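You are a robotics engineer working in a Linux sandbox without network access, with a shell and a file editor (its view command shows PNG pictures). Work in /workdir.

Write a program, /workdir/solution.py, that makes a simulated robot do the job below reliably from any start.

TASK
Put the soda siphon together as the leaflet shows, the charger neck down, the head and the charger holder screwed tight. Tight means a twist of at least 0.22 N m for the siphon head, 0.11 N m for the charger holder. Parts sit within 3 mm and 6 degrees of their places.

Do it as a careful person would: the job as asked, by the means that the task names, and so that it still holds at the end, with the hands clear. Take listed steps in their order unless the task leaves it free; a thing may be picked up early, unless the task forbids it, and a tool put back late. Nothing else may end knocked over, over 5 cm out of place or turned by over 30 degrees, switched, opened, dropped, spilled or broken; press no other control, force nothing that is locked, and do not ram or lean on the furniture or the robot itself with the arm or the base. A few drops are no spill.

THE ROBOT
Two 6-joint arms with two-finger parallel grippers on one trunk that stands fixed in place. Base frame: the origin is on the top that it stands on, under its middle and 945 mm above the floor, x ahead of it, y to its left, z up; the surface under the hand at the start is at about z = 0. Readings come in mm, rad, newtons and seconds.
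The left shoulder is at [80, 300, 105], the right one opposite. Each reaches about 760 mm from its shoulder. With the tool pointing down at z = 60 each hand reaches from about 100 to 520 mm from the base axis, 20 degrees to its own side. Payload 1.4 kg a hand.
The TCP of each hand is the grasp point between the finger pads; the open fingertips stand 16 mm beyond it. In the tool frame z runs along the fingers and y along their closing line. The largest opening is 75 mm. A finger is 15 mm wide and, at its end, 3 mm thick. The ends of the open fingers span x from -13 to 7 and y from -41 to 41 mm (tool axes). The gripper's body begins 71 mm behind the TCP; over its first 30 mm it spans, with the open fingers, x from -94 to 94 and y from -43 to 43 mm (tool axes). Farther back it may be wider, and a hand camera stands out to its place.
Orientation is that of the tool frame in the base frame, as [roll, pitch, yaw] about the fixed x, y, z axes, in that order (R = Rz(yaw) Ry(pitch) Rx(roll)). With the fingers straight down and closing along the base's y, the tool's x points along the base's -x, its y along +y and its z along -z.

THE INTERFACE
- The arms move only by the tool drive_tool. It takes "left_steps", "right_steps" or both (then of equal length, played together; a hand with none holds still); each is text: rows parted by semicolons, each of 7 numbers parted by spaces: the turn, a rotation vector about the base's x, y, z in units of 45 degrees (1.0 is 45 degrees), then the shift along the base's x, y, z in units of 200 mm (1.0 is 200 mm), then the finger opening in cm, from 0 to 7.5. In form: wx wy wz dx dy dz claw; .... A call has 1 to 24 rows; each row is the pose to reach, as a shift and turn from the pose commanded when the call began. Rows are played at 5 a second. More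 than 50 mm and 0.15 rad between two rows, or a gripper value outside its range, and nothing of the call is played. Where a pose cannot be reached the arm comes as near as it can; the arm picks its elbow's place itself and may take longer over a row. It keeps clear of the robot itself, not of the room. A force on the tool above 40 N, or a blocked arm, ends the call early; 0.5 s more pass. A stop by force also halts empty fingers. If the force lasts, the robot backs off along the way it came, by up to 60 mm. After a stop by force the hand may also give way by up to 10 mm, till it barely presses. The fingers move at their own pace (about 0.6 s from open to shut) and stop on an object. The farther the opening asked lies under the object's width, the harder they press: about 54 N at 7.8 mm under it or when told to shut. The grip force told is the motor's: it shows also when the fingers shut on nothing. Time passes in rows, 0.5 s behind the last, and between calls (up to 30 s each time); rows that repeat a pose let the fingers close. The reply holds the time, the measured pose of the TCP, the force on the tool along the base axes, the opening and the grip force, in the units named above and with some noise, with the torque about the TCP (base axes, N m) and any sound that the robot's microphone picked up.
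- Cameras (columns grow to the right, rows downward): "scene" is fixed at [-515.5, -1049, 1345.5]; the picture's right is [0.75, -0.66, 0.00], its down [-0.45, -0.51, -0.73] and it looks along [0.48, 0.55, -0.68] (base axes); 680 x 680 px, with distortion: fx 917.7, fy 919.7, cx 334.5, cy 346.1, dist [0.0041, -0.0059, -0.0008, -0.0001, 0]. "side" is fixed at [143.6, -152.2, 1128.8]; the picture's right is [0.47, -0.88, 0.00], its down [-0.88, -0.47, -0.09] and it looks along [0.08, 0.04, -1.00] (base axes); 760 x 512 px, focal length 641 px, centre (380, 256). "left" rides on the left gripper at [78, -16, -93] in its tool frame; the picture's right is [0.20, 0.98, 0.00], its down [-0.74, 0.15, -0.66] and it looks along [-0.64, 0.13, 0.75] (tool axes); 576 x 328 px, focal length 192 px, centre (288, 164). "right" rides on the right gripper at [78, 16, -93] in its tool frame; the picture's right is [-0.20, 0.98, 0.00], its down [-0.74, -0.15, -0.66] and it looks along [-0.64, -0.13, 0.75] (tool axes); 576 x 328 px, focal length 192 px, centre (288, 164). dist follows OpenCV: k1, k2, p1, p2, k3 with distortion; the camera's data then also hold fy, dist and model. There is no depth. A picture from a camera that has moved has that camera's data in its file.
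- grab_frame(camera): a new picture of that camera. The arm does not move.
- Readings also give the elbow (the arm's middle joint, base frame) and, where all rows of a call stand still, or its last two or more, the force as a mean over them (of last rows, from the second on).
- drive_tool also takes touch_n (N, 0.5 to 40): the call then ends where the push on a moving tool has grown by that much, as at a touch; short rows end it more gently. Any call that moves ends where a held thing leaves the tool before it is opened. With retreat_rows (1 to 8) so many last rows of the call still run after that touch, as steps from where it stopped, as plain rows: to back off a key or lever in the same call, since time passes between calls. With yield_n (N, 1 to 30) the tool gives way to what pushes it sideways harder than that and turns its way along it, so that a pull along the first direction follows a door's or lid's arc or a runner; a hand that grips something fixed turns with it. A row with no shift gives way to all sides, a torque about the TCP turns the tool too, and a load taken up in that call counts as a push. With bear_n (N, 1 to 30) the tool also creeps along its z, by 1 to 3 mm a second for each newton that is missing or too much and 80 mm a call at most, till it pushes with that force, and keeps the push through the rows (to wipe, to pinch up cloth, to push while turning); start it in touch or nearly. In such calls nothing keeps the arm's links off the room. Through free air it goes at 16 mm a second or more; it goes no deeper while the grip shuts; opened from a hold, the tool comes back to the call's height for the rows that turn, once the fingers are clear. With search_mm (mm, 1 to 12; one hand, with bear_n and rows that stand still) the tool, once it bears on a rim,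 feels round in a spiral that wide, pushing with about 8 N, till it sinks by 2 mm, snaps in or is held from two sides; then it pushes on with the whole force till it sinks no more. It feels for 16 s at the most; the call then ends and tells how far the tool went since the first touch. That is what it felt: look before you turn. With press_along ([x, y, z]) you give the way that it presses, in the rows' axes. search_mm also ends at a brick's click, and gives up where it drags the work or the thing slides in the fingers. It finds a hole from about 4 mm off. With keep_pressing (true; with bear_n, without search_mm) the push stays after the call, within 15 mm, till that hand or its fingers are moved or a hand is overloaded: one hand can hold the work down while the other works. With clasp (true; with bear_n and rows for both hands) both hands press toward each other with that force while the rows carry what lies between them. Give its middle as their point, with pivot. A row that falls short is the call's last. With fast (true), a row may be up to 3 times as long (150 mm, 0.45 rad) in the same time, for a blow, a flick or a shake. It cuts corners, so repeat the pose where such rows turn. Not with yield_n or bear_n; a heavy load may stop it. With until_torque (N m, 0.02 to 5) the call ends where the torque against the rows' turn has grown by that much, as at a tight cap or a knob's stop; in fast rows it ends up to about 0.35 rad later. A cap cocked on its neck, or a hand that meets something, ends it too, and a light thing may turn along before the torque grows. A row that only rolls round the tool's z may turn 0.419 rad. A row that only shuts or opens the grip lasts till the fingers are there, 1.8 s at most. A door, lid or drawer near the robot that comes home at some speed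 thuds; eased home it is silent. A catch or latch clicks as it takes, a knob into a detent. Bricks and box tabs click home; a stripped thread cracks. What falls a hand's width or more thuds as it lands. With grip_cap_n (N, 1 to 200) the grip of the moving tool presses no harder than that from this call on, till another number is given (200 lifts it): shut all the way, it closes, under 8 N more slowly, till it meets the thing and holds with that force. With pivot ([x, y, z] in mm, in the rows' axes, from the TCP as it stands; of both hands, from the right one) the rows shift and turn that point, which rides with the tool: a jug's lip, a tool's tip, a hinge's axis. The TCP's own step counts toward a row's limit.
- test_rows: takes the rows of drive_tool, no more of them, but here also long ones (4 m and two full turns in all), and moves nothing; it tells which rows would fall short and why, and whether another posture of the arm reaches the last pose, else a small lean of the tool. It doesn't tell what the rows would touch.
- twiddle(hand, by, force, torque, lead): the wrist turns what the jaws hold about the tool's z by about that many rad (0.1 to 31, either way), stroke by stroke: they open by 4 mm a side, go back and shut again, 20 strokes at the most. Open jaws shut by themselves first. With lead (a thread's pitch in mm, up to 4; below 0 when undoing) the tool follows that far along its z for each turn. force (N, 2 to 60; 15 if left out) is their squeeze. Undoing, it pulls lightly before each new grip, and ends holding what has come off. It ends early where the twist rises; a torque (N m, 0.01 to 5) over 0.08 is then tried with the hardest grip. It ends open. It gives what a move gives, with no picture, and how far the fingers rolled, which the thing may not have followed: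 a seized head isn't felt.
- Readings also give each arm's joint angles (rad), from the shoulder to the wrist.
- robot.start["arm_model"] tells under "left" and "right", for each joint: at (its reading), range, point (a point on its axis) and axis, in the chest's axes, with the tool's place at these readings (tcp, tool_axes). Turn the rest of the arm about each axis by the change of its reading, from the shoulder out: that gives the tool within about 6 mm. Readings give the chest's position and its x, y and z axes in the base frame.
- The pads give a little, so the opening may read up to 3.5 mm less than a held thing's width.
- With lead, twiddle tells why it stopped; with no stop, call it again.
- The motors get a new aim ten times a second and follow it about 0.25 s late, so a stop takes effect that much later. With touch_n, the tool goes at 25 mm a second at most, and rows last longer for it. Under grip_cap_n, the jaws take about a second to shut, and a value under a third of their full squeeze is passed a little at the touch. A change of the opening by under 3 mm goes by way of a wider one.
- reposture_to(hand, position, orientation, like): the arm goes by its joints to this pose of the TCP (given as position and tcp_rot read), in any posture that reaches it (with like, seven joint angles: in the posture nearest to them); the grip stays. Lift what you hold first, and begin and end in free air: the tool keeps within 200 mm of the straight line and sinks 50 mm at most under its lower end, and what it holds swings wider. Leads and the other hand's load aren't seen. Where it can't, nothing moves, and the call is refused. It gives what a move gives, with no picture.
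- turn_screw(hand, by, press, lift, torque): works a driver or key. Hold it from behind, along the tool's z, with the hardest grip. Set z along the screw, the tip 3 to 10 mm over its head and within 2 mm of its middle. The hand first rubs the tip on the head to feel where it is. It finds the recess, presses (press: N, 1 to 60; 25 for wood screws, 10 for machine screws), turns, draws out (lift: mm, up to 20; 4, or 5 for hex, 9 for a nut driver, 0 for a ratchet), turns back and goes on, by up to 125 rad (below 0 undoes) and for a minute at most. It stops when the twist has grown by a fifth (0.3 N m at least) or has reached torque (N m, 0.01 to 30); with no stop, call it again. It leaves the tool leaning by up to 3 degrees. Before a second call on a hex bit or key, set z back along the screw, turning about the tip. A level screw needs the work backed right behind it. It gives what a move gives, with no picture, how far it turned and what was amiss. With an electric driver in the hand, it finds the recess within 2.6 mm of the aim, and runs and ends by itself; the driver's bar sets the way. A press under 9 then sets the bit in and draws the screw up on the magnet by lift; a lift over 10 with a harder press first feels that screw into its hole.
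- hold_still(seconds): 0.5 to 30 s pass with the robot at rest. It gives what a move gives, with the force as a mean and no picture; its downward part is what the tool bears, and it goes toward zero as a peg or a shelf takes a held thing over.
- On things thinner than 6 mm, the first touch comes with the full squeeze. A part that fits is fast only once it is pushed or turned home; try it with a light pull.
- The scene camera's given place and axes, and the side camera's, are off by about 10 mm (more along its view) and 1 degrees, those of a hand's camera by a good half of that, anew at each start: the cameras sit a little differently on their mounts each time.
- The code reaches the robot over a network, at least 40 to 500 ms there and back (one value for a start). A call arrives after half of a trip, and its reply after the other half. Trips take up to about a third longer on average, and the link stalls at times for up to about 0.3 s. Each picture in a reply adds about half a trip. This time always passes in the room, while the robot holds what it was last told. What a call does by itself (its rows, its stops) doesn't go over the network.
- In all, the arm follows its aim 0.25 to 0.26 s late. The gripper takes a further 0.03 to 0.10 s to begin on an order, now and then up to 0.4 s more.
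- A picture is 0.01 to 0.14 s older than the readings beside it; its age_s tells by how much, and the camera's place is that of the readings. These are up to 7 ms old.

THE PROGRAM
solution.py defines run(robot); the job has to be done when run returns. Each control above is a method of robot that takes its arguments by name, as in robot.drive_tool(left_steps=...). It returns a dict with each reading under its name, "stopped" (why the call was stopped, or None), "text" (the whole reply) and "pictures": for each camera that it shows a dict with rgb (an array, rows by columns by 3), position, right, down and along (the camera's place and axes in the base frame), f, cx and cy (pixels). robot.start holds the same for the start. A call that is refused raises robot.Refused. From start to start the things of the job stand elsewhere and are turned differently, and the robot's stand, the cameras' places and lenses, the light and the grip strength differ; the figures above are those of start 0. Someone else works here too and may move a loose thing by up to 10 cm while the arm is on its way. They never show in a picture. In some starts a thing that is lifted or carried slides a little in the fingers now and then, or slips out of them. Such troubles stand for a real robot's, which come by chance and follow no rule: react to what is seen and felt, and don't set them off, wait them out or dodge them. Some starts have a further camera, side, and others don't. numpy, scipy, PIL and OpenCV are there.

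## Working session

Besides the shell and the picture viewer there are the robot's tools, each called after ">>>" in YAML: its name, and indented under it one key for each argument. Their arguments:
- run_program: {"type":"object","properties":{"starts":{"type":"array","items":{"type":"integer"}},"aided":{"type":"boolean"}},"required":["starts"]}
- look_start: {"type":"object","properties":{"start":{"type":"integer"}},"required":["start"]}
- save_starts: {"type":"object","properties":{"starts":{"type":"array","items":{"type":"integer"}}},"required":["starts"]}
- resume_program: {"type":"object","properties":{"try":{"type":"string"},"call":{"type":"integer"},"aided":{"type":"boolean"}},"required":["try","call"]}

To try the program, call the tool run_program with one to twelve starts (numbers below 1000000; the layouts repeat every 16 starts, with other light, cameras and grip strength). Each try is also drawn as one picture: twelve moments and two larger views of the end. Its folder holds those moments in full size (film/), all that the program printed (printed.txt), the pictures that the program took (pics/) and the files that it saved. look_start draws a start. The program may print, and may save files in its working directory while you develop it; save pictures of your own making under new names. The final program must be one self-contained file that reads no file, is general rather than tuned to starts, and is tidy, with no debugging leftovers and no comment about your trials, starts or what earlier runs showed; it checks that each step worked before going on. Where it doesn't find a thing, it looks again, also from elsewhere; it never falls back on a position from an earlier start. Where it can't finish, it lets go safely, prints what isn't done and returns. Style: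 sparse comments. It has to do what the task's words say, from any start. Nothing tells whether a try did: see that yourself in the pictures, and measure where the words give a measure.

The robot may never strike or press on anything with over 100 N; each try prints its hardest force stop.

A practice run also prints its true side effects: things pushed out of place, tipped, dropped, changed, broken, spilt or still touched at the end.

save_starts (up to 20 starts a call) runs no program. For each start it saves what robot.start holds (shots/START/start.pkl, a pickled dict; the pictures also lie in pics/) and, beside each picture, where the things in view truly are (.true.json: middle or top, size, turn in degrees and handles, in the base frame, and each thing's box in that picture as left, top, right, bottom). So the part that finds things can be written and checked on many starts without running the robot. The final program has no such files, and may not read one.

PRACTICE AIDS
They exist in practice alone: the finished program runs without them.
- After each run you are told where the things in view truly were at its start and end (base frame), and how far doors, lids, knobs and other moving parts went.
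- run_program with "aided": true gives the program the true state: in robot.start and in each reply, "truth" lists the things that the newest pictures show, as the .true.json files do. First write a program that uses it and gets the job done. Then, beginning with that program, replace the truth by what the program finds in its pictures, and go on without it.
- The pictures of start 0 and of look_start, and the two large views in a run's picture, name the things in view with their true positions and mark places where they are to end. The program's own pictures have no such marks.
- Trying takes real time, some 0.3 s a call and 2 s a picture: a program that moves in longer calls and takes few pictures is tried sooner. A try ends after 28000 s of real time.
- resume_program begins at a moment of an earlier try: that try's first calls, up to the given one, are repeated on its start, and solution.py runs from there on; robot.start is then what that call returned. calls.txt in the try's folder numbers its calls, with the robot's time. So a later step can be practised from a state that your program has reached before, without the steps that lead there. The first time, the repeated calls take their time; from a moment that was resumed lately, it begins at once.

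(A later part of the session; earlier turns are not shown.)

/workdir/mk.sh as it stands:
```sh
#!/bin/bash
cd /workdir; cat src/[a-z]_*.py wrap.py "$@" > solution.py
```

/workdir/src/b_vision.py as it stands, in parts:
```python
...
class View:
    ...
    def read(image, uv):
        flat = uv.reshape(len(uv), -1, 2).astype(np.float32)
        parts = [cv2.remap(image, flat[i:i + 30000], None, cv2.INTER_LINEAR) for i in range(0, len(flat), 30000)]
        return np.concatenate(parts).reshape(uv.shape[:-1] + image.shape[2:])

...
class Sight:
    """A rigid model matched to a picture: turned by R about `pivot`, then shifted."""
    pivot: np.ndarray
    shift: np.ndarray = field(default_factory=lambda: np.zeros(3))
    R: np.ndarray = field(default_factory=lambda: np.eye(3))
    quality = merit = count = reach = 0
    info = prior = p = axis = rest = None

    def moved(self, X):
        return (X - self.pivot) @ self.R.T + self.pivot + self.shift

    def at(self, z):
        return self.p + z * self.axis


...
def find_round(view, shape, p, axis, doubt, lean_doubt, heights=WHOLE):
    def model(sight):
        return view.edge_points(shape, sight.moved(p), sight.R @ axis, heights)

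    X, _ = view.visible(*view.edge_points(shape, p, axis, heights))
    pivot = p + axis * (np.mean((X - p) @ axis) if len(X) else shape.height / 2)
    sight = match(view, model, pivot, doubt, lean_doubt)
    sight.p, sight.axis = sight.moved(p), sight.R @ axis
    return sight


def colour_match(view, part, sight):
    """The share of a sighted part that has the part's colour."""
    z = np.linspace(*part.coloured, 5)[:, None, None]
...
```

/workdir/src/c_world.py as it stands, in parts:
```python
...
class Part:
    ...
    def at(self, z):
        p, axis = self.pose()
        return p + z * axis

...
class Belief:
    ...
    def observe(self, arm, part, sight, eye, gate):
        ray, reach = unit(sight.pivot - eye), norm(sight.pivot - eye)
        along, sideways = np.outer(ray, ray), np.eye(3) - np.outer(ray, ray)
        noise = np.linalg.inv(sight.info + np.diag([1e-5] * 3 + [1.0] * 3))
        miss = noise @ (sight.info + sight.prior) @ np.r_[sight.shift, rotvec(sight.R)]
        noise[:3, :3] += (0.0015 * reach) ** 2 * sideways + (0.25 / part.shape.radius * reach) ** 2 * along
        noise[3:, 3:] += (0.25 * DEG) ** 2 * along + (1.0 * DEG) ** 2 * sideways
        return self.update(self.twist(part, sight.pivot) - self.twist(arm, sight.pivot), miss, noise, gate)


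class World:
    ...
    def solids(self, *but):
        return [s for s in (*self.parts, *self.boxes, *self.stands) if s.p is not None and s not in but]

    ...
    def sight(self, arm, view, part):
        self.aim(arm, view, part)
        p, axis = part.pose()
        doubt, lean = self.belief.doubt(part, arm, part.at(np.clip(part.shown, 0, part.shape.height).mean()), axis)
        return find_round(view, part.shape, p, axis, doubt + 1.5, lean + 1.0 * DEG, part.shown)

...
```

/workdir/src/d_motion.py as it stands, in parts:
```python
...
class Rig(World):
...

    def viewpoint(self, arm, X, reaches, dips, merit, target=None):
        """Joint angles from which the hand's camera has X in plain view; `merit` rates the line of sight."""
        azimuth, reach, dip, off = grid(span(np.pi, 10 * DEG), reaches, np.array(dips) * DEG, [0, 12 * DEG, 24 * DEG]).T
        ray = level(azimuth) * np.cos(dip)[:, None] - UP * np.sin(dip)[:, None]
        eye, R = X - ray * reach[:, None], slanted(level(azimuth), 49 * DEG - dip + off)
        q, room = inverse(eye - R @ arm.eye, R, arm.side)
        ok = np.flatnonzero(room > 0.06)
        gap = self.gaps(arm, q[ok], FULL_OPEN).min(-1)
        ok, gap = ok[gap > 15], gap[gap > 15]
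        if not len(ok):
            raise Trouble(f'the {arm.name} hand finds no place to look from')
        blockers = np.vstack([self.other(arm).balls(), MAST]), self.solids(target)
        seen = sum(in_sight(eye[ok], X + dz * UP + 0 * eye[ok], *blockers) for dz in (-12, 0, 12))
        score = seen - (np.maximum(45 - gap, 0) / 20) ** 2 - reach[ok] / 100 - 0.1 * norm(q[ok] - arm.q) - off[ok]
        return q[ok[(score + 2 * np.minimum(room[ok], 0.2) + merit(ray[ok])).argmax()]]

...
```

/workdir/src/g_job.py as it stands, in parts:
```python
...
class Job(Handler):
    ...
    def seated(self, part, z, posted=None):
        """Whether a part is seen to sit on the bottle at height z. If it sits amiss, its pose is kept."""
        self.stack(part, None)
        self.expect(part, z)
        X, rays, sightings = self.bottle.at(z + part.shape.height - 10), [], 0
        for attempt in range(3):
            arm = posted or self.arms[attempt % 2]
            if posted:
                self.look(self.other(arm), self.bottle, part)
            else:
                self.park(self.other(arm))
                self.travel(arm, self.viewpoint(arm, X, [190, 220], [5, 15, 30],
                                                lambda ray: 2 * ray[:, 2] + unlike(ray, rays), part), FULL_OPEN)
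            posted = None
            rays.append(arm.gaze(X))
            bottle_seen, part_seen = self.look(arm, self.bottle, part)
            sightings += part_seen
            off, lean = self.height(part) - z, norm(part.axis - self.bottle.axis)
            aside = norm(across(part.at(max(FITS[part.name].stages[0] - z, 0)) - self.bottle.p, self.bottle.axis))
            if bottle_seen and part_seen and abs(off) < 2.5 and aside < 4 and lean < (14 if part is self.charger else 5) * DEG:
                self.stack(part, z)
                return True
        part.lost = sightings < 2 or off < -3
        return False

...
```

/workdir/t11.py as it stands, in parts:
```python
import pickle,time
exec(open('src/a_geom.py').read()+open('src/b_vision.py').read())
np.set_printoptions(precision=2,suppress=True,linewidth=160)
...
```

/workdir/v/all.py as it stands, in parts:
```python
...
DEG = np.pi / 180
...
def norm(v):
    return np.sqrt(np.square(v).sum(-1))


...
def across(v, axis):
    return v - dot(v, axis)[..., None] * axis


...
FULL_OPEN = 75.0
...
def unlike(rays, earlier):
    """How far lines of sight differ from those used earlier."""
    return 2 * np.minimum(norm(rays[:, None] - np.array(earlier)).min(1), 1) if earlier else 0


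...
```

View /workdir/v/a.png

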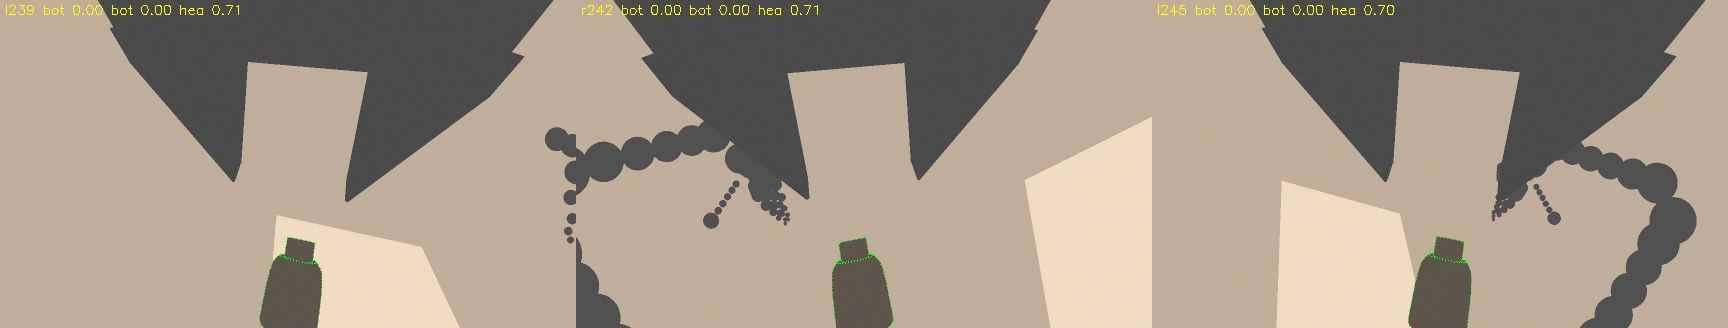

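```bash
cd /workdir && python3 - <<'E'
s=open('src/b_vision.py').read()
s=s.replace("quality = merit = count = reach = 0","quality = merit = count = reach = girth = 0")
s=s.replace("""    sight.p, sight.axis = sight.moved(p), sight.R @ axis
    return sight


def colour_match""","""    sight.p, sight.axis = sight.moved(p), sight.R @ axis
    sight.girth = np.median(norm(across(X - p, axis))) if len(X) else 1
    return sight


def colour_match""")
open('src/b_vision.py','w').write(s)
s=open('src/c_world.py').read()
s=s.replace("(0.25 / part.shape.radius * reach) ** 2 * along","(0.4 / sight.girth * reach) ** 2 * along")
open('src/c_world.py','w').write(s)
s=open('src/g_job.py').read()
s=s.replace("X, rays, sightings = self.bottle.at(z + part.shape.height - 10), [], 0","X, rays, sightings = self.bottle.at((z + part.shape.height + 130) / 2), [], 0")
s=s.replace("""self.viewpoint(arm, X, [190, 220], [5, 15, 30],
                                                lambda ray: 2 * ray[:, 2] + unlike(ray, rays), part), FULL_OPEN)""","""self.viewpoint(arm, X, [200, 230, 260], [15, 25, 35],
                                                lambda ray: 2 * ray[:, 2] + unlike(ray, rays), part), FULL_OPEN)""")
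open('src/g_job.py','w').write(s)
s=open('src/d_motion.py').read()
s=s.replace("np.array(dips) * DEG, [0, 12 * DEG, 24 * DEG]).T","np.array(dips) * DEG, [0, 9 * DEG, 18 * DEG]).T")
s=s.replace("def viewpoint(self, arm, X, reaches, dips, merit, target=None):","def viewpoint(self, arm, X, reaches, dips, merit, *targets):")
s=s.replace("MAST]), self.solids(target)","MAST]), self.solids(*targets)")
open('src/d_motion.py','w').write(s)
s=open('src/g_job.py').read()
s=s.replace("""lambda ray: 2 * ray[:, 2] + unlike(ray, rays), part), FULL_OPEN)""","""lambda ray: 2 * ray[:, 2] + unlike(ray, rays), part, self.bottle), FULL_OPEN)""")
open('src/g_job.py','w').write(s)
E
./mk.sh; export OMP_NUM_THREADS=1; (timeout 550 python3 mock.py 9 1 > v/m9.txt 2>&1 & timeout 550 python3 mock.py 5 1 > v/m5.txt 2>&1; wait); cat v/m9.txt v/m5.txt; grep -E ">> |<< |TROUBLE|SEAT" runs/m9_1/dev.txt | cut -c1-150
```

```text
9 1 [] seated 5 {'siphon head': np.float64(0.41), 'charger holder': np.float64(0.44)} hits {'reach left': (np.float64(-0.07), 146)} sim 537 calls 336 cpu 142 unused []
5 1 [] seated 5 {'siphon head': 0.51, 'charger holder': np.float64(0.37)} hits {'reach right': (np.float64(-0.07), 309)} sim 583 calls 361 cpu 156 unused []
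[0 0s] >> survey t=0
[28 27s] << find ()
[28 37s] >> mount sleeve t=64
[28 39s] >> pick left sleeve 57/35 az-38 t=64
[28 39s] >> approach left sleeve 57/35 az-38 t=64
[38 41s] >> insert left t=76
[40 43s] >> post left () t=79
[49 46s] << centre 0.79
[49 46s] >> lower left t=88
[55 48s] << lower True
[55 48s] >> let_go left t=93
[57 48s] << let_go sleeve
[57 48s] >> seated sleeve 130.30 right t=97
[59 49s] SEAT measuring sleeve dz -0.2 top off [ 0.  -0.1] lean [-0.4 -0.5]
[59 49s] << seated True
[59 49s] >> mount tube t=97
[61 52s] >> pick left tube 166/55 az-22 t=103
[61 52s] >> approach left tube 166/55 az-22 t=103
[71 54s] >> insert left t=115
[73 56s] >> post left () t=118
[80 60s] << centre 4.01
[80 60s] >> post left ([ 0.8  0.6 -0.1]) t=125
[86 64s] << centre 1.69
[86 64s] >> lower left t=131
[98 70s] << lower True
[98 70s] >> let_go left t=143
[100 70s] << let_go tube
[100 70s] >> seated tube 29 right t=146
[102 72s] SEAT riser tube dz -0.2 top off [-0.1  0.1] lean [-0.1  0.1]
[102 72s] << seated True
[102 72s] >> mount head t=146
[104 74s] >> pick right head 66/42 az105 t=154
[104 74s] >> approach right head 66/42 az105 t=154
[114 76s] >> insert right t=168
[116 78s] >> post right () t=171
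[123 81s] << centre 0.65
[123 81s] >> lower right t=178
[132 84s] << lower True
[132 84s] >> let_go right t=184
[134 84s] << let_go head
[134 84s] >> seated head 177 left t=188
[136 85s] SEAT siphon head dz -0.1 top off [0.3 0.2] lean [0.2 0.1]
[136 85s] << seated True
[136 85s] >> tighten head t=188
[138 88s] >> approach right bottle 124/95 az-142 t=195
[146 90s] >> approach left bottle 241/45 az-0 t=206
[190 97s] >> snug left head (0.85,0.79,-0.01,-1.68) t=303
[198 98s] >> seated head 171 t=315
[201 100s] SEAT siphon head dz -0.1 top off [0.4 0.1] lean [ 0.2 -0.1]
[201 100s] << seated True
[201 100s] >> mount charger t=321
[202 101s] >> pick left charger 52/50 az-30 t=324
[202 101s] >> approach left charger 52/50 az-30 t=324
[212 104s] >> insert left t=336
[214 105s] >> post left () t=339
[220 108s] << centre 0.54
[220 108s] >> lower left t=345
[223 109s] << lower True
[223 109s] >> let_go left t=347
[225 109s] << let_go charger
[225 109s] >> seated charger 217 right t=351
[227 110s] SEAT charger dz -0.5 top off [ 0. -0.] lean [-0.1  0.1]
[227 110s] << seated True
[227 110s] >> mount holder t=351
[229 111s] >> pick right holder 52/55 az30 t=358
[229 111s] >> approach right holder 52/55 az30 t=358
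[239 114s] >> insert right t=369
[241 115s] >> post right () t=373
[249 119s] << centre 2.53
[249 119s] >> post right ([ 0.  -1.  -0.1]) t=382
[258 121s] << centre 1.04
[258 121s] >> lower right t=392
[270 126s] << lower True
[270 126s] >> let_go right t=401
[272 126s] << let_go holder
[272 126s] >> seated holder 229.50 left t=405
[274 127s] SEAT charger holder dz -0.2 top off [ 0.3 -0.1] lean [ 0.2 -0.1]
[274 127s] << seated True
[274 127s] >> tighten holder t=405
[276 128s] >> approach right bottle 124/95 az-113 t=412
[284 131s] >> approach left bottle 277/70 az4 t=422
[323 139s] >> snug left holder (0.93,1.22,0.07,-1.75) t=513
[332 140s] >> seated holder 225 t=527
[335 141s] SEAT charger holder dz -0.4 top off [0.1 0.1] lean [ 0.3 -0.1]
[335 141s] << seated True
[335 141s] >> clear_away t=534
```

```bash
cd /workdir && export OMP_NUM_THREADS=1; echo 'import resource; print("maxrss",resource.getrusage(resource.RUSAGE_SELF).ru_maxrss//1024)' >> mock.py; (timeout 550 python3 mock.py 0 1 topple:sleeve > v/m9.txt 2>&1 & timeout 550 python3 mock.py 1 1 move:head drop:head > v/m5.txt 2>&1; wait); cat v/m9.txt v/m5.txt
```

```text
0 1 ['topple:sleeve'] seated 0 {} hits {} sim 196 calls 98 cpu 233 unused []
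     measuring sleeve: the right hand has not got the bottle
        mock: lying measuring sleeve [210. -81.  14.] 230
     measuring sleeve: the measuring sleeve is not where it was
     measuring sleeve: neither hand can take the measuring sleeve to its place
     measuring sleeve: neither hand can take the measuring sleeve to its place
     measuring sleeve: neither hand can take the measuring sleeve to its place
     measuring sleeve: neither hand can take the measuring sleeve to its place
     measuring sleeve: neither hand can take the measuring sleeve to its place
     measuring sleeve: neither hand can take the measuring sleeve to its place
     Not done: measuring sleeve, riser tube, siphon head, charger, charger holder (giving up on the measuring sleeve).
maxrss 245
1 1 ['move:head', 'drop:head'] seated 2 {} hits {} sim 918 calls 455 cpu 256 unused ['drop:head']
        mock: moved siphon head [52. -7.]
     siphon head: the siphon head is not where it was
     siphon head: the siphon head is nowhere to be seen
     siphon head: the siphon head is nowhere to be seen
     siphon head: the siphon head is nowhere to be seen
     siphon head: the siphon head is nowhere to be seen
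     siphon head: the siphon head is nowhere to be seen
     siphon head: the siphon head is nowhere to be seen
     siphon head: the siphon head is nowhere to be seen
     Not done: siphon head, charger, charger holder (giving up on the siphon head).
maxrss 248
```

>>> run_program:
  starts: [177,178,179,180,181,182,183,184,185,187]
  aided: true

```text
start 177: the program ran to its end; ended at 880 s after 513 calls; force stops 0; side effects: none; picture: runs/015_start177/film.png
truly, at the start (base frame, mm): siphon bottle middle [6.0, 130.0, 90.0], turned -87.0 degrees; measuring sleeve middle [309.0, -39.0, 30.0], turned -86.0 degrees; riser tube middle [203.0, 228.0, 91.0], turned -63.0 degrees; gas charger middle [226.0, 184.0, 68.0], turned -63.0 degrees; siphon head middle [133.0, 32.0, 32.0], turned 121.0 degrees; charger holder middle [271.0, -132.0, 33.0], turned 146.0 degrees; leaflet middle [444.0, -222.0, 133.0], turned -89.0 degrees; parts block middle [203.0, 228.0, 26.0], turned -63.0 degrees; napkin caddy middle [625.0, 415.0, -59.0], turned -90.0 degrees; round tray middle [170.0, -650.0, 12.0], turned -90.0 degrees; bar spoon middle [760.0, 403.0, -8.0], turned 42.0 degrees; short straw middle [624.0, 576.0, -51.0], turned -82.0 degrees; glass jar middle [763.0, 393.0, 10.0], turned -70.0 degrees; short straw middle [613.0, 591.0, -51.0], turned -62.0 degrees; short straw middle [626.0, 619.0, -53.0], turned -68.0 degrees
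truly, at the end (base frame, mm): siphon bottle middle [299.0, 52.0, 90.0], turned -169.0 degrees; measuring sleeve middle [300.0, 52.0, 159.0], turned -76.0 degrees; riser tube middle [300.0, 51.0, 114.0], turned -87.0 degrees; gas charger middle [299.0, 51.0, 249.0], turned -103.0 degrees; siphon head middle [302.0, 50.0, 203.0], turned 146.0 degrees; charger holder middle [299.0, 52.0, 262.0], turned -167.0 degrees; parts block middle [203.0, 228.0, 26.0], turned -63.0 degrees; leaflet middle [444.0, -222.0, 133.0], turned -89.0 degrees
measuring sleeve: the bottle did not stay where it was put
The measuring sleeve is in place.
The riser tube is in place.
The siphon head is in place.
The charger is in place.
charger holder: the charger holder does not go in
charger holder: the right arm cannot reach
charger holder: the right arm cannot reach
charger holder: the right arm cannot reach
charger holder: the right arm cannot reach
charger holder: the right arm cannot reach
charger holder: the right arm cannot reach
charger holder: the right arm cannot reach
Not done: charger holder (giving up on the charger holder).

start 178: the program ran to its end; ended at 720 s after 449 calls; force stops 0; side effects: none; picture: runs/015_start178/film.png
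truly, at the start (base frame, mm): siphon bottle middle [238.0, -36.0, 90.0], turned -53.0 degrees; measuring sleeve middle [291.0, 232.0, 30.0], turned 17.0 degrees; riser tube middle [209.0, 149.0, 91.0], turned -77.0 degrees; gas charger middle [221.0, 101.0, 68.0], turned -77.0 degrees; siphon head middle [376.0, -100.0, 32.0], turned 8.0 degrees; charger holder middle [299.0, -319.0, 33.0], turned 35.0 degrees; leaflet middle [550.0, -340.0, 133.0], turned -89.0 degrees; parts block middle [209.0, 149.0, 26.0], turned -77.0 degrees; napkin caddy middle [725.0, 315.0, -59.0], turned -90.0 degrees; short straw middle [706.0, 475.0, -52.0], turned -75.0 degrees; short straw middle [724.0, 476.0, -51.0], turned -82.0 degrees
truly, at the end (base frame, mm): siphon bottle middle [238.0, -41.0, 90.0], turned -58.0 degrees; measuring sleeve middle [237.0, -41.0, 159.0], turned -1.0 degrees; riser tube middle [237.0, -41.0, 114.0], turned -104.0 degrees; gas charger middle [238.0, -41.0, 249.0], turned -93.0 degrees; siphon head middle [235.0, -41.0, 203.0], turned -2.0 degrees; charger holder middle [238.0, -41.0, 257.0], turned 56.0 degrees; parts block middle [209.0, 149.0, 26.0], turned -77.0 degrees; leaflet middle [550.0, -340.0, 133.0], turned -89.0 degrees
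The measuring sleeve is in place.
The riser tube is in place.
The siphon head is in place.
The charger is in place.
The charger holder is in place.

start 179: the program ran to its end; ended at 711 s after 478 calls; force stops 0; side effects: none; picture: runs/015_start179/film.png
truly, at the start (base frame, mm): siphon bottle middle [293.0, -20.0, 90.0], turned -53.0 degrees; measuring sleeve middle [106.0, -37.0, 30.0], turned -32.0 degrees; riser tube middle [259.0, 168.0, 91.0], turned -70.0 degrees; gas charger middle [276.0, 121.0, 68.0], turned -70.0 degrees; siphon head middle [256.0, -189.0, 32.0], turned 67.0 degrees; charger holder middle [256.0, -316.0, 33.0], turned 59.0 degrees; leaflet middle [479.0, -330.0, 133.0], turned -84.0 degrees; parts block middle [259.0, 168.0, 26.0], turned -70.0 degrees; napkin caddy middle [675.0, 315.0, -59.0], turned -90.0 degrees; glass jar middle [813.0, 293.0, 10.0], turned -70.0 degrees
truly, at the end (base frame, mm): siphon bottle middle [295.0, -21.0, 90.0], turned -54.0 degrees; measuring sleeve middle [295.0, -21.0, 159.0], turned -119.0 degrees; riser tube middle [296.0, -22.0, 114.0], turned -101.0 degrees; gas charger middle [295.0, -21.0, 249.0], turned -92.0 degrees; siphon head middle [295.0, -24.0, 203.0], turned 92.0 degrees; charger holder middle [295.0, -21.0, 257.0], turned 146.0 degrees; leaflet middle [479.0, -330.0, 133.0], turned -84.0 degrees; parts block middle [259.0, 168.0, 26.0], turned -70.0 degrees
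The measuring sleeve is in place.
The riser tube is in place.
The siphon head is in place.
The charger is in place.
The charger holder is in place.

start 180: the program ran to its end; ended at 916 s after 513 calls; force stops 0; side effects: none; picture: runs/015_start180/film.png
truly, at the start (base frame, mm): siphon bottle middle [244.0, -1.0, 90.0], turned -156.0 degrees; measuring sleeve middle [313.0, 121.0, 30.0], turned 167.0 degrees; riser tube middle [423.0, 217.0, 91.0], turned -90.0 degrees; gas charger middle [424.0, 168.0, 68.0], turned -86.0 degrees; siphon head middle [361.0, -64.0, 32.0], turned -113.0 degrees; charger holder middle [270.0, -137.0, 33.0], turned 24.0 degrees; parts block middle [420.0, 218.0, 26.0], turned -86.0 degrees; leaflet middle [530.0, -171.0, 133.0], turned -88.0 degrees; round tray middle [270.0, -650.0, 12.0], turned -90.0 degrees; napkin caddy middle [725.0, 415.0, -59.0], turned -90.0 degrees; short straw middle [706.0, 575.0, -52.0], turned -75.0 degrees
truly, at the end (base frame, mm): siphon bottle middle [246.0, -3.0, 90.0], turned -165.0 degrees; measuring sleeve middle [246.0, -2.0, 159.0], turned 136.0 degrees; riser tube middle [246.0, -2.0, 114.0], turned -144.0 degrees; gas charger middle [246.0, -3.0, 249.0], turned -124.0 degrees; siphon head middle [246.0, 0.0, 203.0], turned -100.0 degrees; charger holder middle [246.0, -3.0, 257.0], turned 10.0 degrees; parts block middle [420.0, 218.0, 26.0], turned -86.0 degrees; leaflet middle [530.0, -171.0, 133.0], turned -88.0 degrees; round tray middle [270.0, -650.0, 12.0], turned -90.0 degrees
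The measuring sleeve is in place.
The riser tube is in place.
siphon head: the siphon head is not where it was
siphon head: the siphon head does not sit right
The siphon head is in place.
The charger is in place.
The charger holder is in place.

start 181: the program ran to its end; ended at 860 s after 464 calls; force stops 0; side effects: none; picture: runs/015_start181/film.png
truly, at the start (base frame, mm): siphon bottle middle [164.0, -60.0, 90.0], turned 83.0 degrees; measuring sleeve middle [92.0, 107.0, 30.0], turned 114.0 degrees; riser tube middle [327.0, 188.0, 91.0], turned -59.0 degrees; gas charger middle [353.0, 146.0, 68.0], turned -59.0 degrees; siphon head middle [65.0, -164.0, 32.0], turned 27.0 degrees; charger holder middle [215.0, -265.0, 33.0], turned 168.0 degrees; leaflet middle [446.0, -255.0, 133.0], turned -77.0 degrees; parts block middle [327.0, 188.0, 26.0], turned -59.0 degrees; napkin caddy middle [675.0, 315.0, -59.0], turned -90.0 degrees; short straw middle [656.0, 475.0, -52.0], turned -75.0 degrees; short straw middle [658.0, 483.0, -53.0], turned -73.0 degrees; short straw middle [674.0, 476.0, -51.0], turned -82.0 degrees; short straw middle [663.0, 491.0, -51.0], turned -62.0 degrees; short straw middle [660.0, 500.0, -51.0], turned -52.0 degrees; short straw middle [682.0, 476.0, -50.0], turned -51.0 degrees; short straw middle [676.0, 519.0, -53.0], turned -68.0 degrees
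truly, at the end (base frame, mm): siphon bottle middle [283.0, 32.0, 90.0], turned 98.0 degrees; measuring sleeve middle [283.0, 32.0, 159.0], turned 98.0 degrees; riser tube middle [283.0, 33.0, 114.0], turned -98.0 degrees; gas charger middle [283.0, 32.0, 249.0], turned -68.0 degrees; siphon head middle [281.0, 29.0, 203.0], turned 63.0 degrees; charger holder middle [283.0, 32.0, 257.0], turned -158.0 degrees; leaflet middle [446.0, -255.0, 133.0], turned -77.0 degrees; parts block middle [327.0, 188.0, 26.0], turned -59.0 degrees
The measuring sleeve is in place.
The riser tube is in place.
The siphon head is in place.
The charger is in place.
The charger holder is in place.

start 182: the program ran to its end; ended at 1370 s after 604 calls; force stops 0; side effects: none; picture: runs/015_start182/film.png
truly, at the start (base frame, mm): siphon bottle middle [302.0, -42.0, 90.0], turned -67.0 degrees; measuring sleeve middle [180.0, -35.0, 30.0], turned 97.0 degrees; riser tube middle [171.0, 149.0, 91.0], turned -80.0 degrees; gas charger middle [179.0, 100.0, 68.0], turned -80.0 degrees; siphon head middle [127.0, -171.0, 32.0], turned -93.0 degrees; charger holder middle [266.0, -225.0, 33.0], turned 151.0 degrees; leaflet middle [479.0, -286.0, 133.0], turned -87.0 degrees; parts block middle [171.0, 149.0, 26.0], turned -80.0 degrees; napkin caddy middle [675.0, 365.0, -59.0], turned -90.0 degrees; round tray middle [220.0, -700.0, 12.0], turned -90.0 degrees; glass jar middle [813.0, 343.0, 10.0], turned -70.0 degrees
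truly, at the end (base frame, mm): siphon bottle middle [301.0, -44.0, 90.0], turned -68.0 degrees; measuring sleeve middle [302.0, -43.0, 159.0], turned 109.0 degrees; riser tube middle [302.0, -43.0, 114.0], turned -112.0 degrees; gas charger middle [302.0, -43.0, 249.0], turned -120.0 degrees; siphon head middle [300.0, -41.0, 203.0], turned -70.0 degrees; charger holder middle [301.0, -44.0, 257.0], turned 133.0 degrees; leaflet middle [479.0, -286.0, 133.0], turned -87.0 degrees; parts block middle [171.0, 149.0, 26.0], turned -80.0 degrees
The measuring sleeve is in place.
The riser tube is in place.
siphon head: the bottle is not where it was
The siphon head is in place.
The charger is in place.
charger holder: the charger holder is not where it was
charger holder: the charger holder does not sit right
charger holder: the bottle is not where it was
charger holder: the bottle is not where it was
The charger holder is in place.

start 183: the program ran to its end; ended at 427 s after 219 calls; force stops 0; side effects: none; picture: runs/015_start183/film.png
truly, at the start (base frame, mm): siphon bottle middle [359.0, -106.0, 90.0], turned 162.0 degrees; measuring sleeve middle [308.0, 19.0, 30.0], turned 73.0 degrees; riser tube middle [399.0, 188.0, 91.0], turned -66.0 degrees; gas charger middle [419.0, 142.0, 68.0], turned -66.0 degrees; siphon head middle [378.0, -259.0, 32.0], turned 95.0 degrees; charger holder middle [309.0, -218.0, 33.0], turned 124.0 degrees; parts block middle [399.0, 188.0, 26.0], turned -66.0 degrees; leaflet middle [553.0, -214.0, 133.0], turned -88.0 degrees; napkin caddy middle [725.0, 365.0, -59.0], turned -90.0 degrees; round tray middle [270.0, -700.0, 12.0], turned -90.0 degrees
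truly, at the end (base frame, mm): siphon bottle middle [359.0, -106.0, 90.0], turned 162.0 degrees; measuring sleeve middle [359.0, -107.0, 160.0], turned -14.0 degrees; riser tube middle [358.0, -107.0, 114.0], turned -104.0 degrees; gas charger middle [419.0, 142.0, 68.0], turned -66.0 degrees; siphon head middle [307.0, -481.0, 22.0], turned 117.0 degrees; charger holder middle [309.0, -218.0, 33.0], turned 124.0 degrees; parts block middle [399.0, 188.0, 26.0], turned -66.0 degrees; leaflet middle [553.0, -214.0, 133.0], turned -88.0 degrees
measuring sleeve: the measuring sleeve is not where it was
The measuring sleeve is in place.
The riser tube is in place.
siphon head: the siphon head slipped out of the right hand
siphon head: the siphon head slipped out of the right hand
siphon head: no clear way for the right arm
siphon head: no clear way for the right arm
siphon head: no clear way for the right arm
siphon head: no clear way for the right arm
siphon head: no clear way for the right arm
siphon head: no clear way for the right arm
Not done: siphon head, charger, charger holder (giving up on the siphon head).

start 184: the program ran to its end; ended at 1082 s after 508 calls; force stops 0; side effects: none; picture: runs/015_start184/film.png
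truly, at the start (base frame, mm): siphon bottle middle [284.0, -38.0, 90.0], turned -19.0 degrees; measuring sleeve middle [236.0, 350.0, 30.0], turned 17.0 degrees; riser tube middle [221.0, 220.0, 91.0], turned -63.0 degrees; gas charger middle [255.0, 181.0, 68.0], turned -52.0 degrees; siphon head middle [255.0, -250.0, 32.0], turned -77.0 degrees; charger holder middle [349.0, -160.0, 33.0], turned 104.0 degrees; leaflet middle [543.0, -256.0, 133.0], turned -89.0 degrees; parts block middle [224.0, 220.0, 26.0], turned -52.0 degrees; round tray middle [270.0, -700.0, 12.0], turned -90.0 degrees
truly, at the end (base frame, mm): siphon bottle middle [290.0, -36.0, 90.0], turned -31.0 degrees; measuring sleeve middle [290.0, -36.0, 159.0], turned -91.0 degrees; riser tube middle [290.0, -36.0, 114.0], turned -94.0 degrees; gas charger middle [290.0, -36.0, 249.0], turned -90.0 degrees; siphon head middle [288.0, -34.0, 203.0], turned -42.0 degrees; charger holder middle [290.0, -36.0, 257.0], turned 81.0 degrees; parts block middle [224.0, 220.0, 26.0], turned -52.0 degrees; leaflet middle [543.0, -256.0, 133.0], turned -89.0 degrees
The measuring sleeve is in place.
The riser tube is in place.
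siphon head: the bottle is not where it was
The siphon head is in place.
The charger is in place.
charger holder: the charger holder is not where it was
The charger holder is in place.

start 185: the program ran to its end; ended at 835 s after 498 calls; force stops 0; side effects: none; picture: runs/015_start185/film.png
truly, at the start (base frame, mm): siphon bottle middle [317.0, 21.0, 90.0], turned 40.0 degrees; measuring sleeve middle [143.0, 109.0, 30.0], turned -176.0 degrees; riser tube middle [339.0, 183.0, 91.0], turned -119.0 degrees; gas charger middle [314.0, 140.0, 68.0], turned -119.0 degrees; siphon head middle [132.0, -58.0, 32.0], turned 104.0 degrees; charger holder middle [349.0, -144.0, 33.0], turned 3.0 degrees; parts block middle [339.0, 183.0, 26.0], turned -119.0 degrees; leaflet middle [541.0, -218.0, 133.0], turned -89.0 degrees; round tray middle [270.0, -650.0, 12.0], turned -90.0 degrees; napkin caddy middle [725.0, 415.0, -59.0], turned -90.0 degrees
truly, at the end (base frame, mm): siphon bottle middle [314.0, 17.0, 90.0], turned 22.0 degrees; measuring sleeve middle [314.0, 17.0, 159.0], turned 142.0 degrees; riser tube middle [314.0, 17.0, 114.0], turned -161.0 degrees; gas charger middle [314.0, 17.0, 249.0], turned -143.0 degrees; siphon head middle [311.0, 16.0, 203.0], turned 12.0 degrees; charger holder middle [314.0, 17.0, 257.0], turned 11.0 degrees; parts block middle [339.0, 183.0, 26.0], turned -119.0 degrees; leaflet middle [541.0, -218.0, 133.0], turned -89.0 degrees; round tray middle [270.0, -650.0, 12.0], turned -90.0 degrees
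measuring sleeve: the measuring sleeve is not where it was
The measuring sleeve is in place.
The riser tube is in place.
The siphon head is in place.
The charger is in place.
The charger holder is in place.

start 187: the program ran to its end; ended at 547 s after 205 calls; force stops 5, the hardest at 45 N; side effects: none; picture: runs/015_start187/film.png
truly, at the start (base frame, mm): siphon bottle middle [279.0, 202.0, 90.0], turned 16.0 degrees; measuring sleeve middle [336.0, 440.0, 30.0], turned 167.0 degrees; riser tube middle [442.0, 248.0, 91.0], turned -69.0 degrees; gas charger middle [460.0, 201.0, 68.0], turned -69.0 degrees; siphon head middle [164.0, -176.0, 32.0], turned 47.0 degrees; charger holder middle [280.0, 112.0, 33.0], turned 158.0 degrees; parts block middle [443.0, 248.0, 26.0], turned -69.0 degrees; leaflet middle [553.0, -101.0, 133.0], turned -89.0 degrees; round tray middle [270.0, -550.0, 12.0], turned -90.0 degrees
truly, at the end (base frame, mm): siphon bottle middle [328.0, 16.0, 90.0], turned -2.0 degrees; measuring sleeve middle [365.0, 305.0, 13.0], turned -128.0 degrees; riser tube middle [442.0, 248.0, 91.0], turned -69.0 degrees; gas charger middle [460.0, 201.0, 68.0], turned -69.0 degrees; siphon head middle [164.0, -176.0, 32.0], turned 47.0 degrees; charger holder middle [280.0, 112.0, 33.0], turned 158.0 degrees; parts block middle [443.0, 248.0, 26.0], turned -69.0 degrees; round tray middle [270.0, -550.0, 12.0], turned -90.0 degrees; leaflet middle [553.0, -101.0, 133.0], turned -89.0 degrees
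measuring sleeve: the bottle slipped out of the left hand
measuring sleeve: the measuring sleeve is not where it was
measuring sleeve: the measuring sleeve slipped out of the left hand
measuring sleeve: stopped in row 1 (left hand): the force on the tool passed its limit at 42 N (the readings are from after the stop); the commanded pose is now the measured one
measuring sleeve: stopped in row 1 (left hand): the force on the tool passed its limit at 42 N (the readings are from after the stop); the commanded pose is now the measured one
measuring sleeve: stopped in row 1 (left hand): the force on the tool passed its limit at 43 N (the readings are from after the stop); the commanded pose is now the measured one
measuring sleeve: stopped in row 1 (left hand): the force on the tool passed its limit at 45 N (the readings are from after the stop); the commanded pose is now the measured one
measuring sleeve: stopped in row 1 (left hand): the force on the tool passed its limit at 42 N (the readings are from after the stop); the commanded pose is now the measured one
Not done: measuring sleeve, riser tube, siphon head, charger, charger holder (giving up on the measuring sleeve).
```

```bash
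cd /workdir; for r in runs/015_*; do echo "== $r"; grep -E "TROUBLE|SEAT|END|>> (pick|put_down|locate)" $r/dev.txt | sed -E 's/ +/ /g; s/\[ /[/g; s/ \]/]/g; s/ [0-9]+s\]/]/' | cut -c1-110 | paste -sd'|' | sed 's/measuring //g; s/siphon //g; s/charger holder/holder/g; s/top off //g; s/>> //g'; done; du -sh runs/015_start178; df -h . | tail -1
```

```text
== runs/015_start177
[29] pick right bottle 181/50 az135 t=101|[41] put_down right [310. 50. 0.] [0. 0. 1.] t=131|[56] TROUBLE put_down the bottle did not stay where it was put|[57] locate bottle t=156|[83] pick right sleeve 57/50 az38 t=296|[116] SEAT sleeve dz -0.5 [-0.2 0.3] lean [0.1 0.2]|[118] pick right tube 166/65 az74 t=346|[165] SEAT riser tube dz 0.2 [-0.3 1.] lean [-1.4 0.2]|[167] pick left head 66/42 az-90 t=421|[202] SEAT head dz -0.8 [0.9 0.8] lean [-0.1 1.6]|[283] SEAT head dz -1.1 [0.1 -1.] lean [0.5 -0.8]|[284] pick left charger 52/50 az-6 t=632|[322] SEAT charger dz 2.4 [0.6 -0.7] lean [0.4 -0.4]|[324] pick right holder 52/55 az-0 t=684|[511] TROUBLE insert the holder does not go in|[512] TROUBLE mount giving up on the holder|[513] TROUBLE withdraw the right arm cannot reach|[513] END t=880 cpu=265
== runs/015_start178
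[29] pick left sleeve 57/35 az-45 t=97|[60] SEAT sleeve dz -0.4 [-0.3 -0.3] lean [-1.1 0.8]|[62] pick right tube 166/55 az75 t=142|[120] SEAT riser tube dz 0.1 [-0.4 -0.3] lean [-1. 0.2]|[122] pick right head 66/42 az38 t=218|[183] SEAT head dz -0.8 [0.1 -1.] lean [0.3 -0.6]|[266] SEAT head dz -1.0 [-0.5 -0.3] lean [-2.1 2.2]|[267] pick left charger 52/50 az-43 t=447|[319] SEAT charger dz 2.3 [-3.4 6.4] lean [-3. 6.6]|[321] pick right holder 52/55 az30 t=505|[374] SEAT holder dz 2.5 [-0.6 0.3] lean [-0.7 0.2]|[448] SEAT holder dz 0.5 [-1.1 0.7] lean [-0.8 0.9]|[449] END t=720 cpu=145
== runs/015_start179
[29] pick right sleeve 57/35 az142 t=95|[62] SEAT sleeve dz 0.2 [0.3 -0.2] lean [0.9 0.]|[64] pick left tube 166/55 az-22 t=143|[129] SEAT riser tube dz -0.1 [0.1 -0.2] lean [-1.2 1.]|[131] pick right head 66/42 az8 t=217|[175] SEAT head dz 0.0 [0.3 -0.9] lean [-0.1 0.4]|[252] SEAT head dz -1.6 [1.5 -0.7] lean [-1. 1.9]|[253] pick left charger 52/50 az-42 t=410|[300] SEAT charger dz 0.0 [1.1 -1.3] lean [-0.4 0.5]|[302] pick right holder 52/55 az-38 t=460|[401] SEAT holder dz 2.4 [0.3 0.6] lean [-0.2 0.4]|[477] SEAT holder dz 1.0 [1.4 1.8] lean [-0.1 1.5]|[478] END t=711 cpu=143
== runs/015_start180
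[28] pick left sleeve 57/35 az-37 t=84|[72] SEAT sleeve dz -0.4 [0. 0.4] lean [-0.5 0.6]|[74] pick left tube 166/55 az-16 t=168|[144] SEAT riser tube dz -0.1 [-0.3 0.5] lean [0.5 0.1]|[146] pick right head 66/42 az82 t=264|[151] TROUBLE approach the head is not where it was|[153] locate head t=280|[158] pick left head 65/55 az-105 t=296|[210] SEAT head dz -0.5 [0.7 -0.2] lean [-0.4 1.8]|[288] SEAT head dz -1.9 [0.9 -0.5] lean [-1.7 1.]|[289] pick left charger 52/50 az-22 t=557|[337] SEAT charger dz 1.5 [0.5 -1.7] lean [0.1 -0.2]|[339] pick right holder 52/55 az75 t=623|[437] SEAT holder dz 2.2 [0.8 0.4] lean [0.4 0.3]|[512] SEAT holder dz 1.4 [0.9 -0.6] lean [0.4 1.3]|[513] END t=916 cpu=165
== runs/015_start181
[28] pick left bottle 183/35 az-75 t=84|[42] put_down left [285. 25. 0.] [0. 0. 1.] t=133|[57] pick left sleeve 57/35 az-45 t=156|[96] SEAT sleeve dz -0.7 [0.7 0.1] lean [-0.5 0.3]|[98] pick left tube 166/55 az-23 t=214|[170] SEAT riser tube dz -0.4 [0. 0.7] lean [-0.1 -0.6]|[172] pick left head 66/42 az-120 t=315|[228] SEAT head dz 1.1 [-0.1 -0.1] lean [-0.2 0.4]|[297] SEAT head dz -1.5 [0.6 -0.5] lean [-0. 0.5]|[298] pick left charger 52/50 az-45 t=556|[341] SEAT charger dz 1.2 [-4.1 6.1] lean [-4.4 7.1]|[343] pick left holder 52/55 az-90 t=618|[394] SEAT holder dz 2.1 [0.2 0.7] lean [0. 0.1]|[463] SEAT holder dz 0.4 [0.1 0.5] lean [-0.2 0.7]|[464] END t=860 cpu=152
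== runs/015_start182
[29] pick left sleeve 57/35 az-60 t=100|[76] SEAT sleeve dz 0.8 [-0.2 0.4] lean [-0.7 0.1]|[78] pick right tube 166/55 az75 t=166|[137] SEAT riser tube dz -0.3 [0.3 1.] lean [-0. -0.2]|[139] pick left head 66/42 az-98 t=250|[216] SEAT head dz -0.4 [-1.4 1.3] lean [-0.6 1.]|[233] TROUBLE approach the bottle is not where it was|[238] locate bottle t=388|[338] SEAT head dz -0.4 [-0.8 -0.8] lean [-1.5 1.8]|[339] pick right charger 52/50 az73 t=695|[372] SEAT charger dz 0.4 [0. 0.3] lean [0.2 0.]|[374] pick right holder 52/55 az60 t=747|[377] TROUBLE approach the holder is not where it was|[378] locate holder t=757|[384] pick right holder 52/55 az60 t=777|[455] SEAT holder dz 2.5 [0.3 0.2] lean [-0.3 1.]|[475] TROUBLE approach the bottle is not where it was|[480] locate bottle t=923|[509] TROUBLE approach the bottle is not where it was|[510] locate bottle t=1074|[603] SEAT holder dz 2.0 [0.1 -0.4] lean [-1.6 0.3]|[604] END t=1370 cpu=421
== runs/015_start183
[29] pick right sleeve 57/35 az30 t=102|[32] TROUBLE approach the sleeve is not where it was|[33] locate sleeve t=113|[38] pick left sleeve 57/50 az35 t=133|[90] SEAT sleeve dz 0.3 [-1.3 0.4] lean [0.7 0.9]|[91] pick left tube 165/78 az-15 t=205|[147] SEAT riser tube dz -0.2 [-1.5 -0.6] lean [0.3 0.1]|[149] pick right head 66/42 az-7 t=282|[168] TROUBLE travel the head slipped out of the right hand|[171] locate head t=313|[202] pick right head 61/75 az37 t=400|[217] TROUBLE travel the head slipped out of the right hand|[219] TROUBLE travel no clear way for the right arm|[219] TROUBLE travel no clear way for the right arm|[219] TROUBLE travel no clear way for the right arm|[219] TROUBLE travel no clear way for the right arm|[219] TROUBLE travel no clear way for the right arm|[219] TROUBLE travel no clear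 way for the right arm|[219] TROUBLE mount giving up on the head|[219] TROUBLE travel no clear way for the right arm|[219] TROUBLE travel no clear way for the right arm|[219] TROUBLE travel no clear way for the right arm|[219] TROUBLE travel no clear way for the right arm|[219] END t=426 cpu=176
== runs/015_start184
[28] pick left sleeve 57/35 az45 t=86|[66] SEAT sleeve dz 0.1 [-0.2 0.5] lean [-1.3 0.1]|[68] pick right tube 166/55 az70 t=169|[179] SEAT riser tube dz -0.5 [-0.4 0.6] lean [-0.2 0.]|[181] pick right head 66/42 az-22 t=340|[217] SEAT head dz -1.8 [0.3 0.1] lean [0.1 -1.]|[226] TROUBLE approach the bottle is not where it was|[228] locate bottle t=418|[320] SEAT head dz -1.5 [1.6 0.9] lean [-1.1 2.2]|[321] pick left charger 52/50 az-15 t=731|[370] SEAT charger dz 1.7 [1.2 -1.1] lean [1.6 -1.6]|[372] pick right holder 52/55 az37 t=806|[375] TROUBLE approach the holder is not where it was|[376] locate holder t=815|[381] pick right holder 52/55 az67 t=830|[442] SEAT holder dz 2.5 [-0.9 0.8] lean [-1.5 0.6]|[507] SEAT holder dz 1.3 [-0.3 1.3] lean [-1.4 1.7]|[508] END t=1082 cpu=256
== runs/015_start185
[28] pick left sleeve 57/35 az-37 t=75|[33] TROUBLE approach the sleeve is not where it was|[35] locate sleeve t=107|[72] pick right sleeve 57/35 az75 t=242|[106] SEAT sleeve dz -0.3 [-0.2 -0.2] lean [-0.6 0.6]|[108] pick left tube 166/55 az-23 t=286|[182] SEAT riser tube dz -0.1 [-0.5 0.4] lean [-0.5 -0.]|[184] pick right head 66/42 az105 t=370|[232] SEAT head dz -0.2 [0.9 -0.9] lean [0. 0.1]|[309] SEAT head dz 0.0 [0.6 -0.8] lean [-0.9 1.3]|[310] pick left charger 52/50 az-39 t=565|[342] SEAT charger dz 2.1 [-0.6 3.5] lean [-0.7 4.4]|[344] pick right holder 52/55 az30 t=604|[412] SEAT holder dz 2.3 [0.3 0.5] lean [-0.5 -0.1]|[497] SEAT holder dz 1.6 [0.5 1.2] lean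 [-1.5 0.4]|[498] END t=835 cpu=202
== runs/015_start187
[29] pick left bottle 183/35 az-22 t=105|[41] TROUBLE pick the bottle slipped out of the left hand|[44] locate bottle t=128|[70] pick left bottle 181/50 az-22 t=279|[83] put_down left [335. 0. 0.] [0. 0. 1.] t=299|[97] pick left sleeve 57/35 az23 t=322|[100] TROUBLE approach the sleeve is not where it was|[101] locate sleeve t=330|[107] pick left sleeve 55/90 az45 t=352|[119] TROUBLE travel the sleeve slipped out of the left hand|[122] locate sleeve t=378|[128] pick left sleeve 12/-125 az114 t=401|[143] TROUBLE approach stopped in row 1 (left hand): the force on the tool passed its limit at 42 N (the readi|[145] pick left sleeve 12/-125 az114 t=436|[157] TROUBLE approach stopped in row 1 (left hand): the force on the tool passed its limit at 42 N (the readi|[159] pick left sleeve 12/-125 az114 t=463|[172] TROUBLE approach stopped in row 1 (left hand): the force on the tool passed its limit at 43 N (the readi|[175] pick left sleeve 12/-125 az114 t=492|[189] TROUBLE approach stopped in row 1 (left hand): the force on the tool passed its limit at 45 N (the readi|[191] pick left sleeve 12/-125 az114 t=522|[203] TROUBLE approach stopped in row 1 (left hand): the force on the tool passed its limit at 42 N (the readi|[203] TROUBLE mount giving up on the sleeve|[205] END t=547 cpu=187
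152M	runs/015_start178
/dev/vda        252G  4.8G   77G   6% /
```

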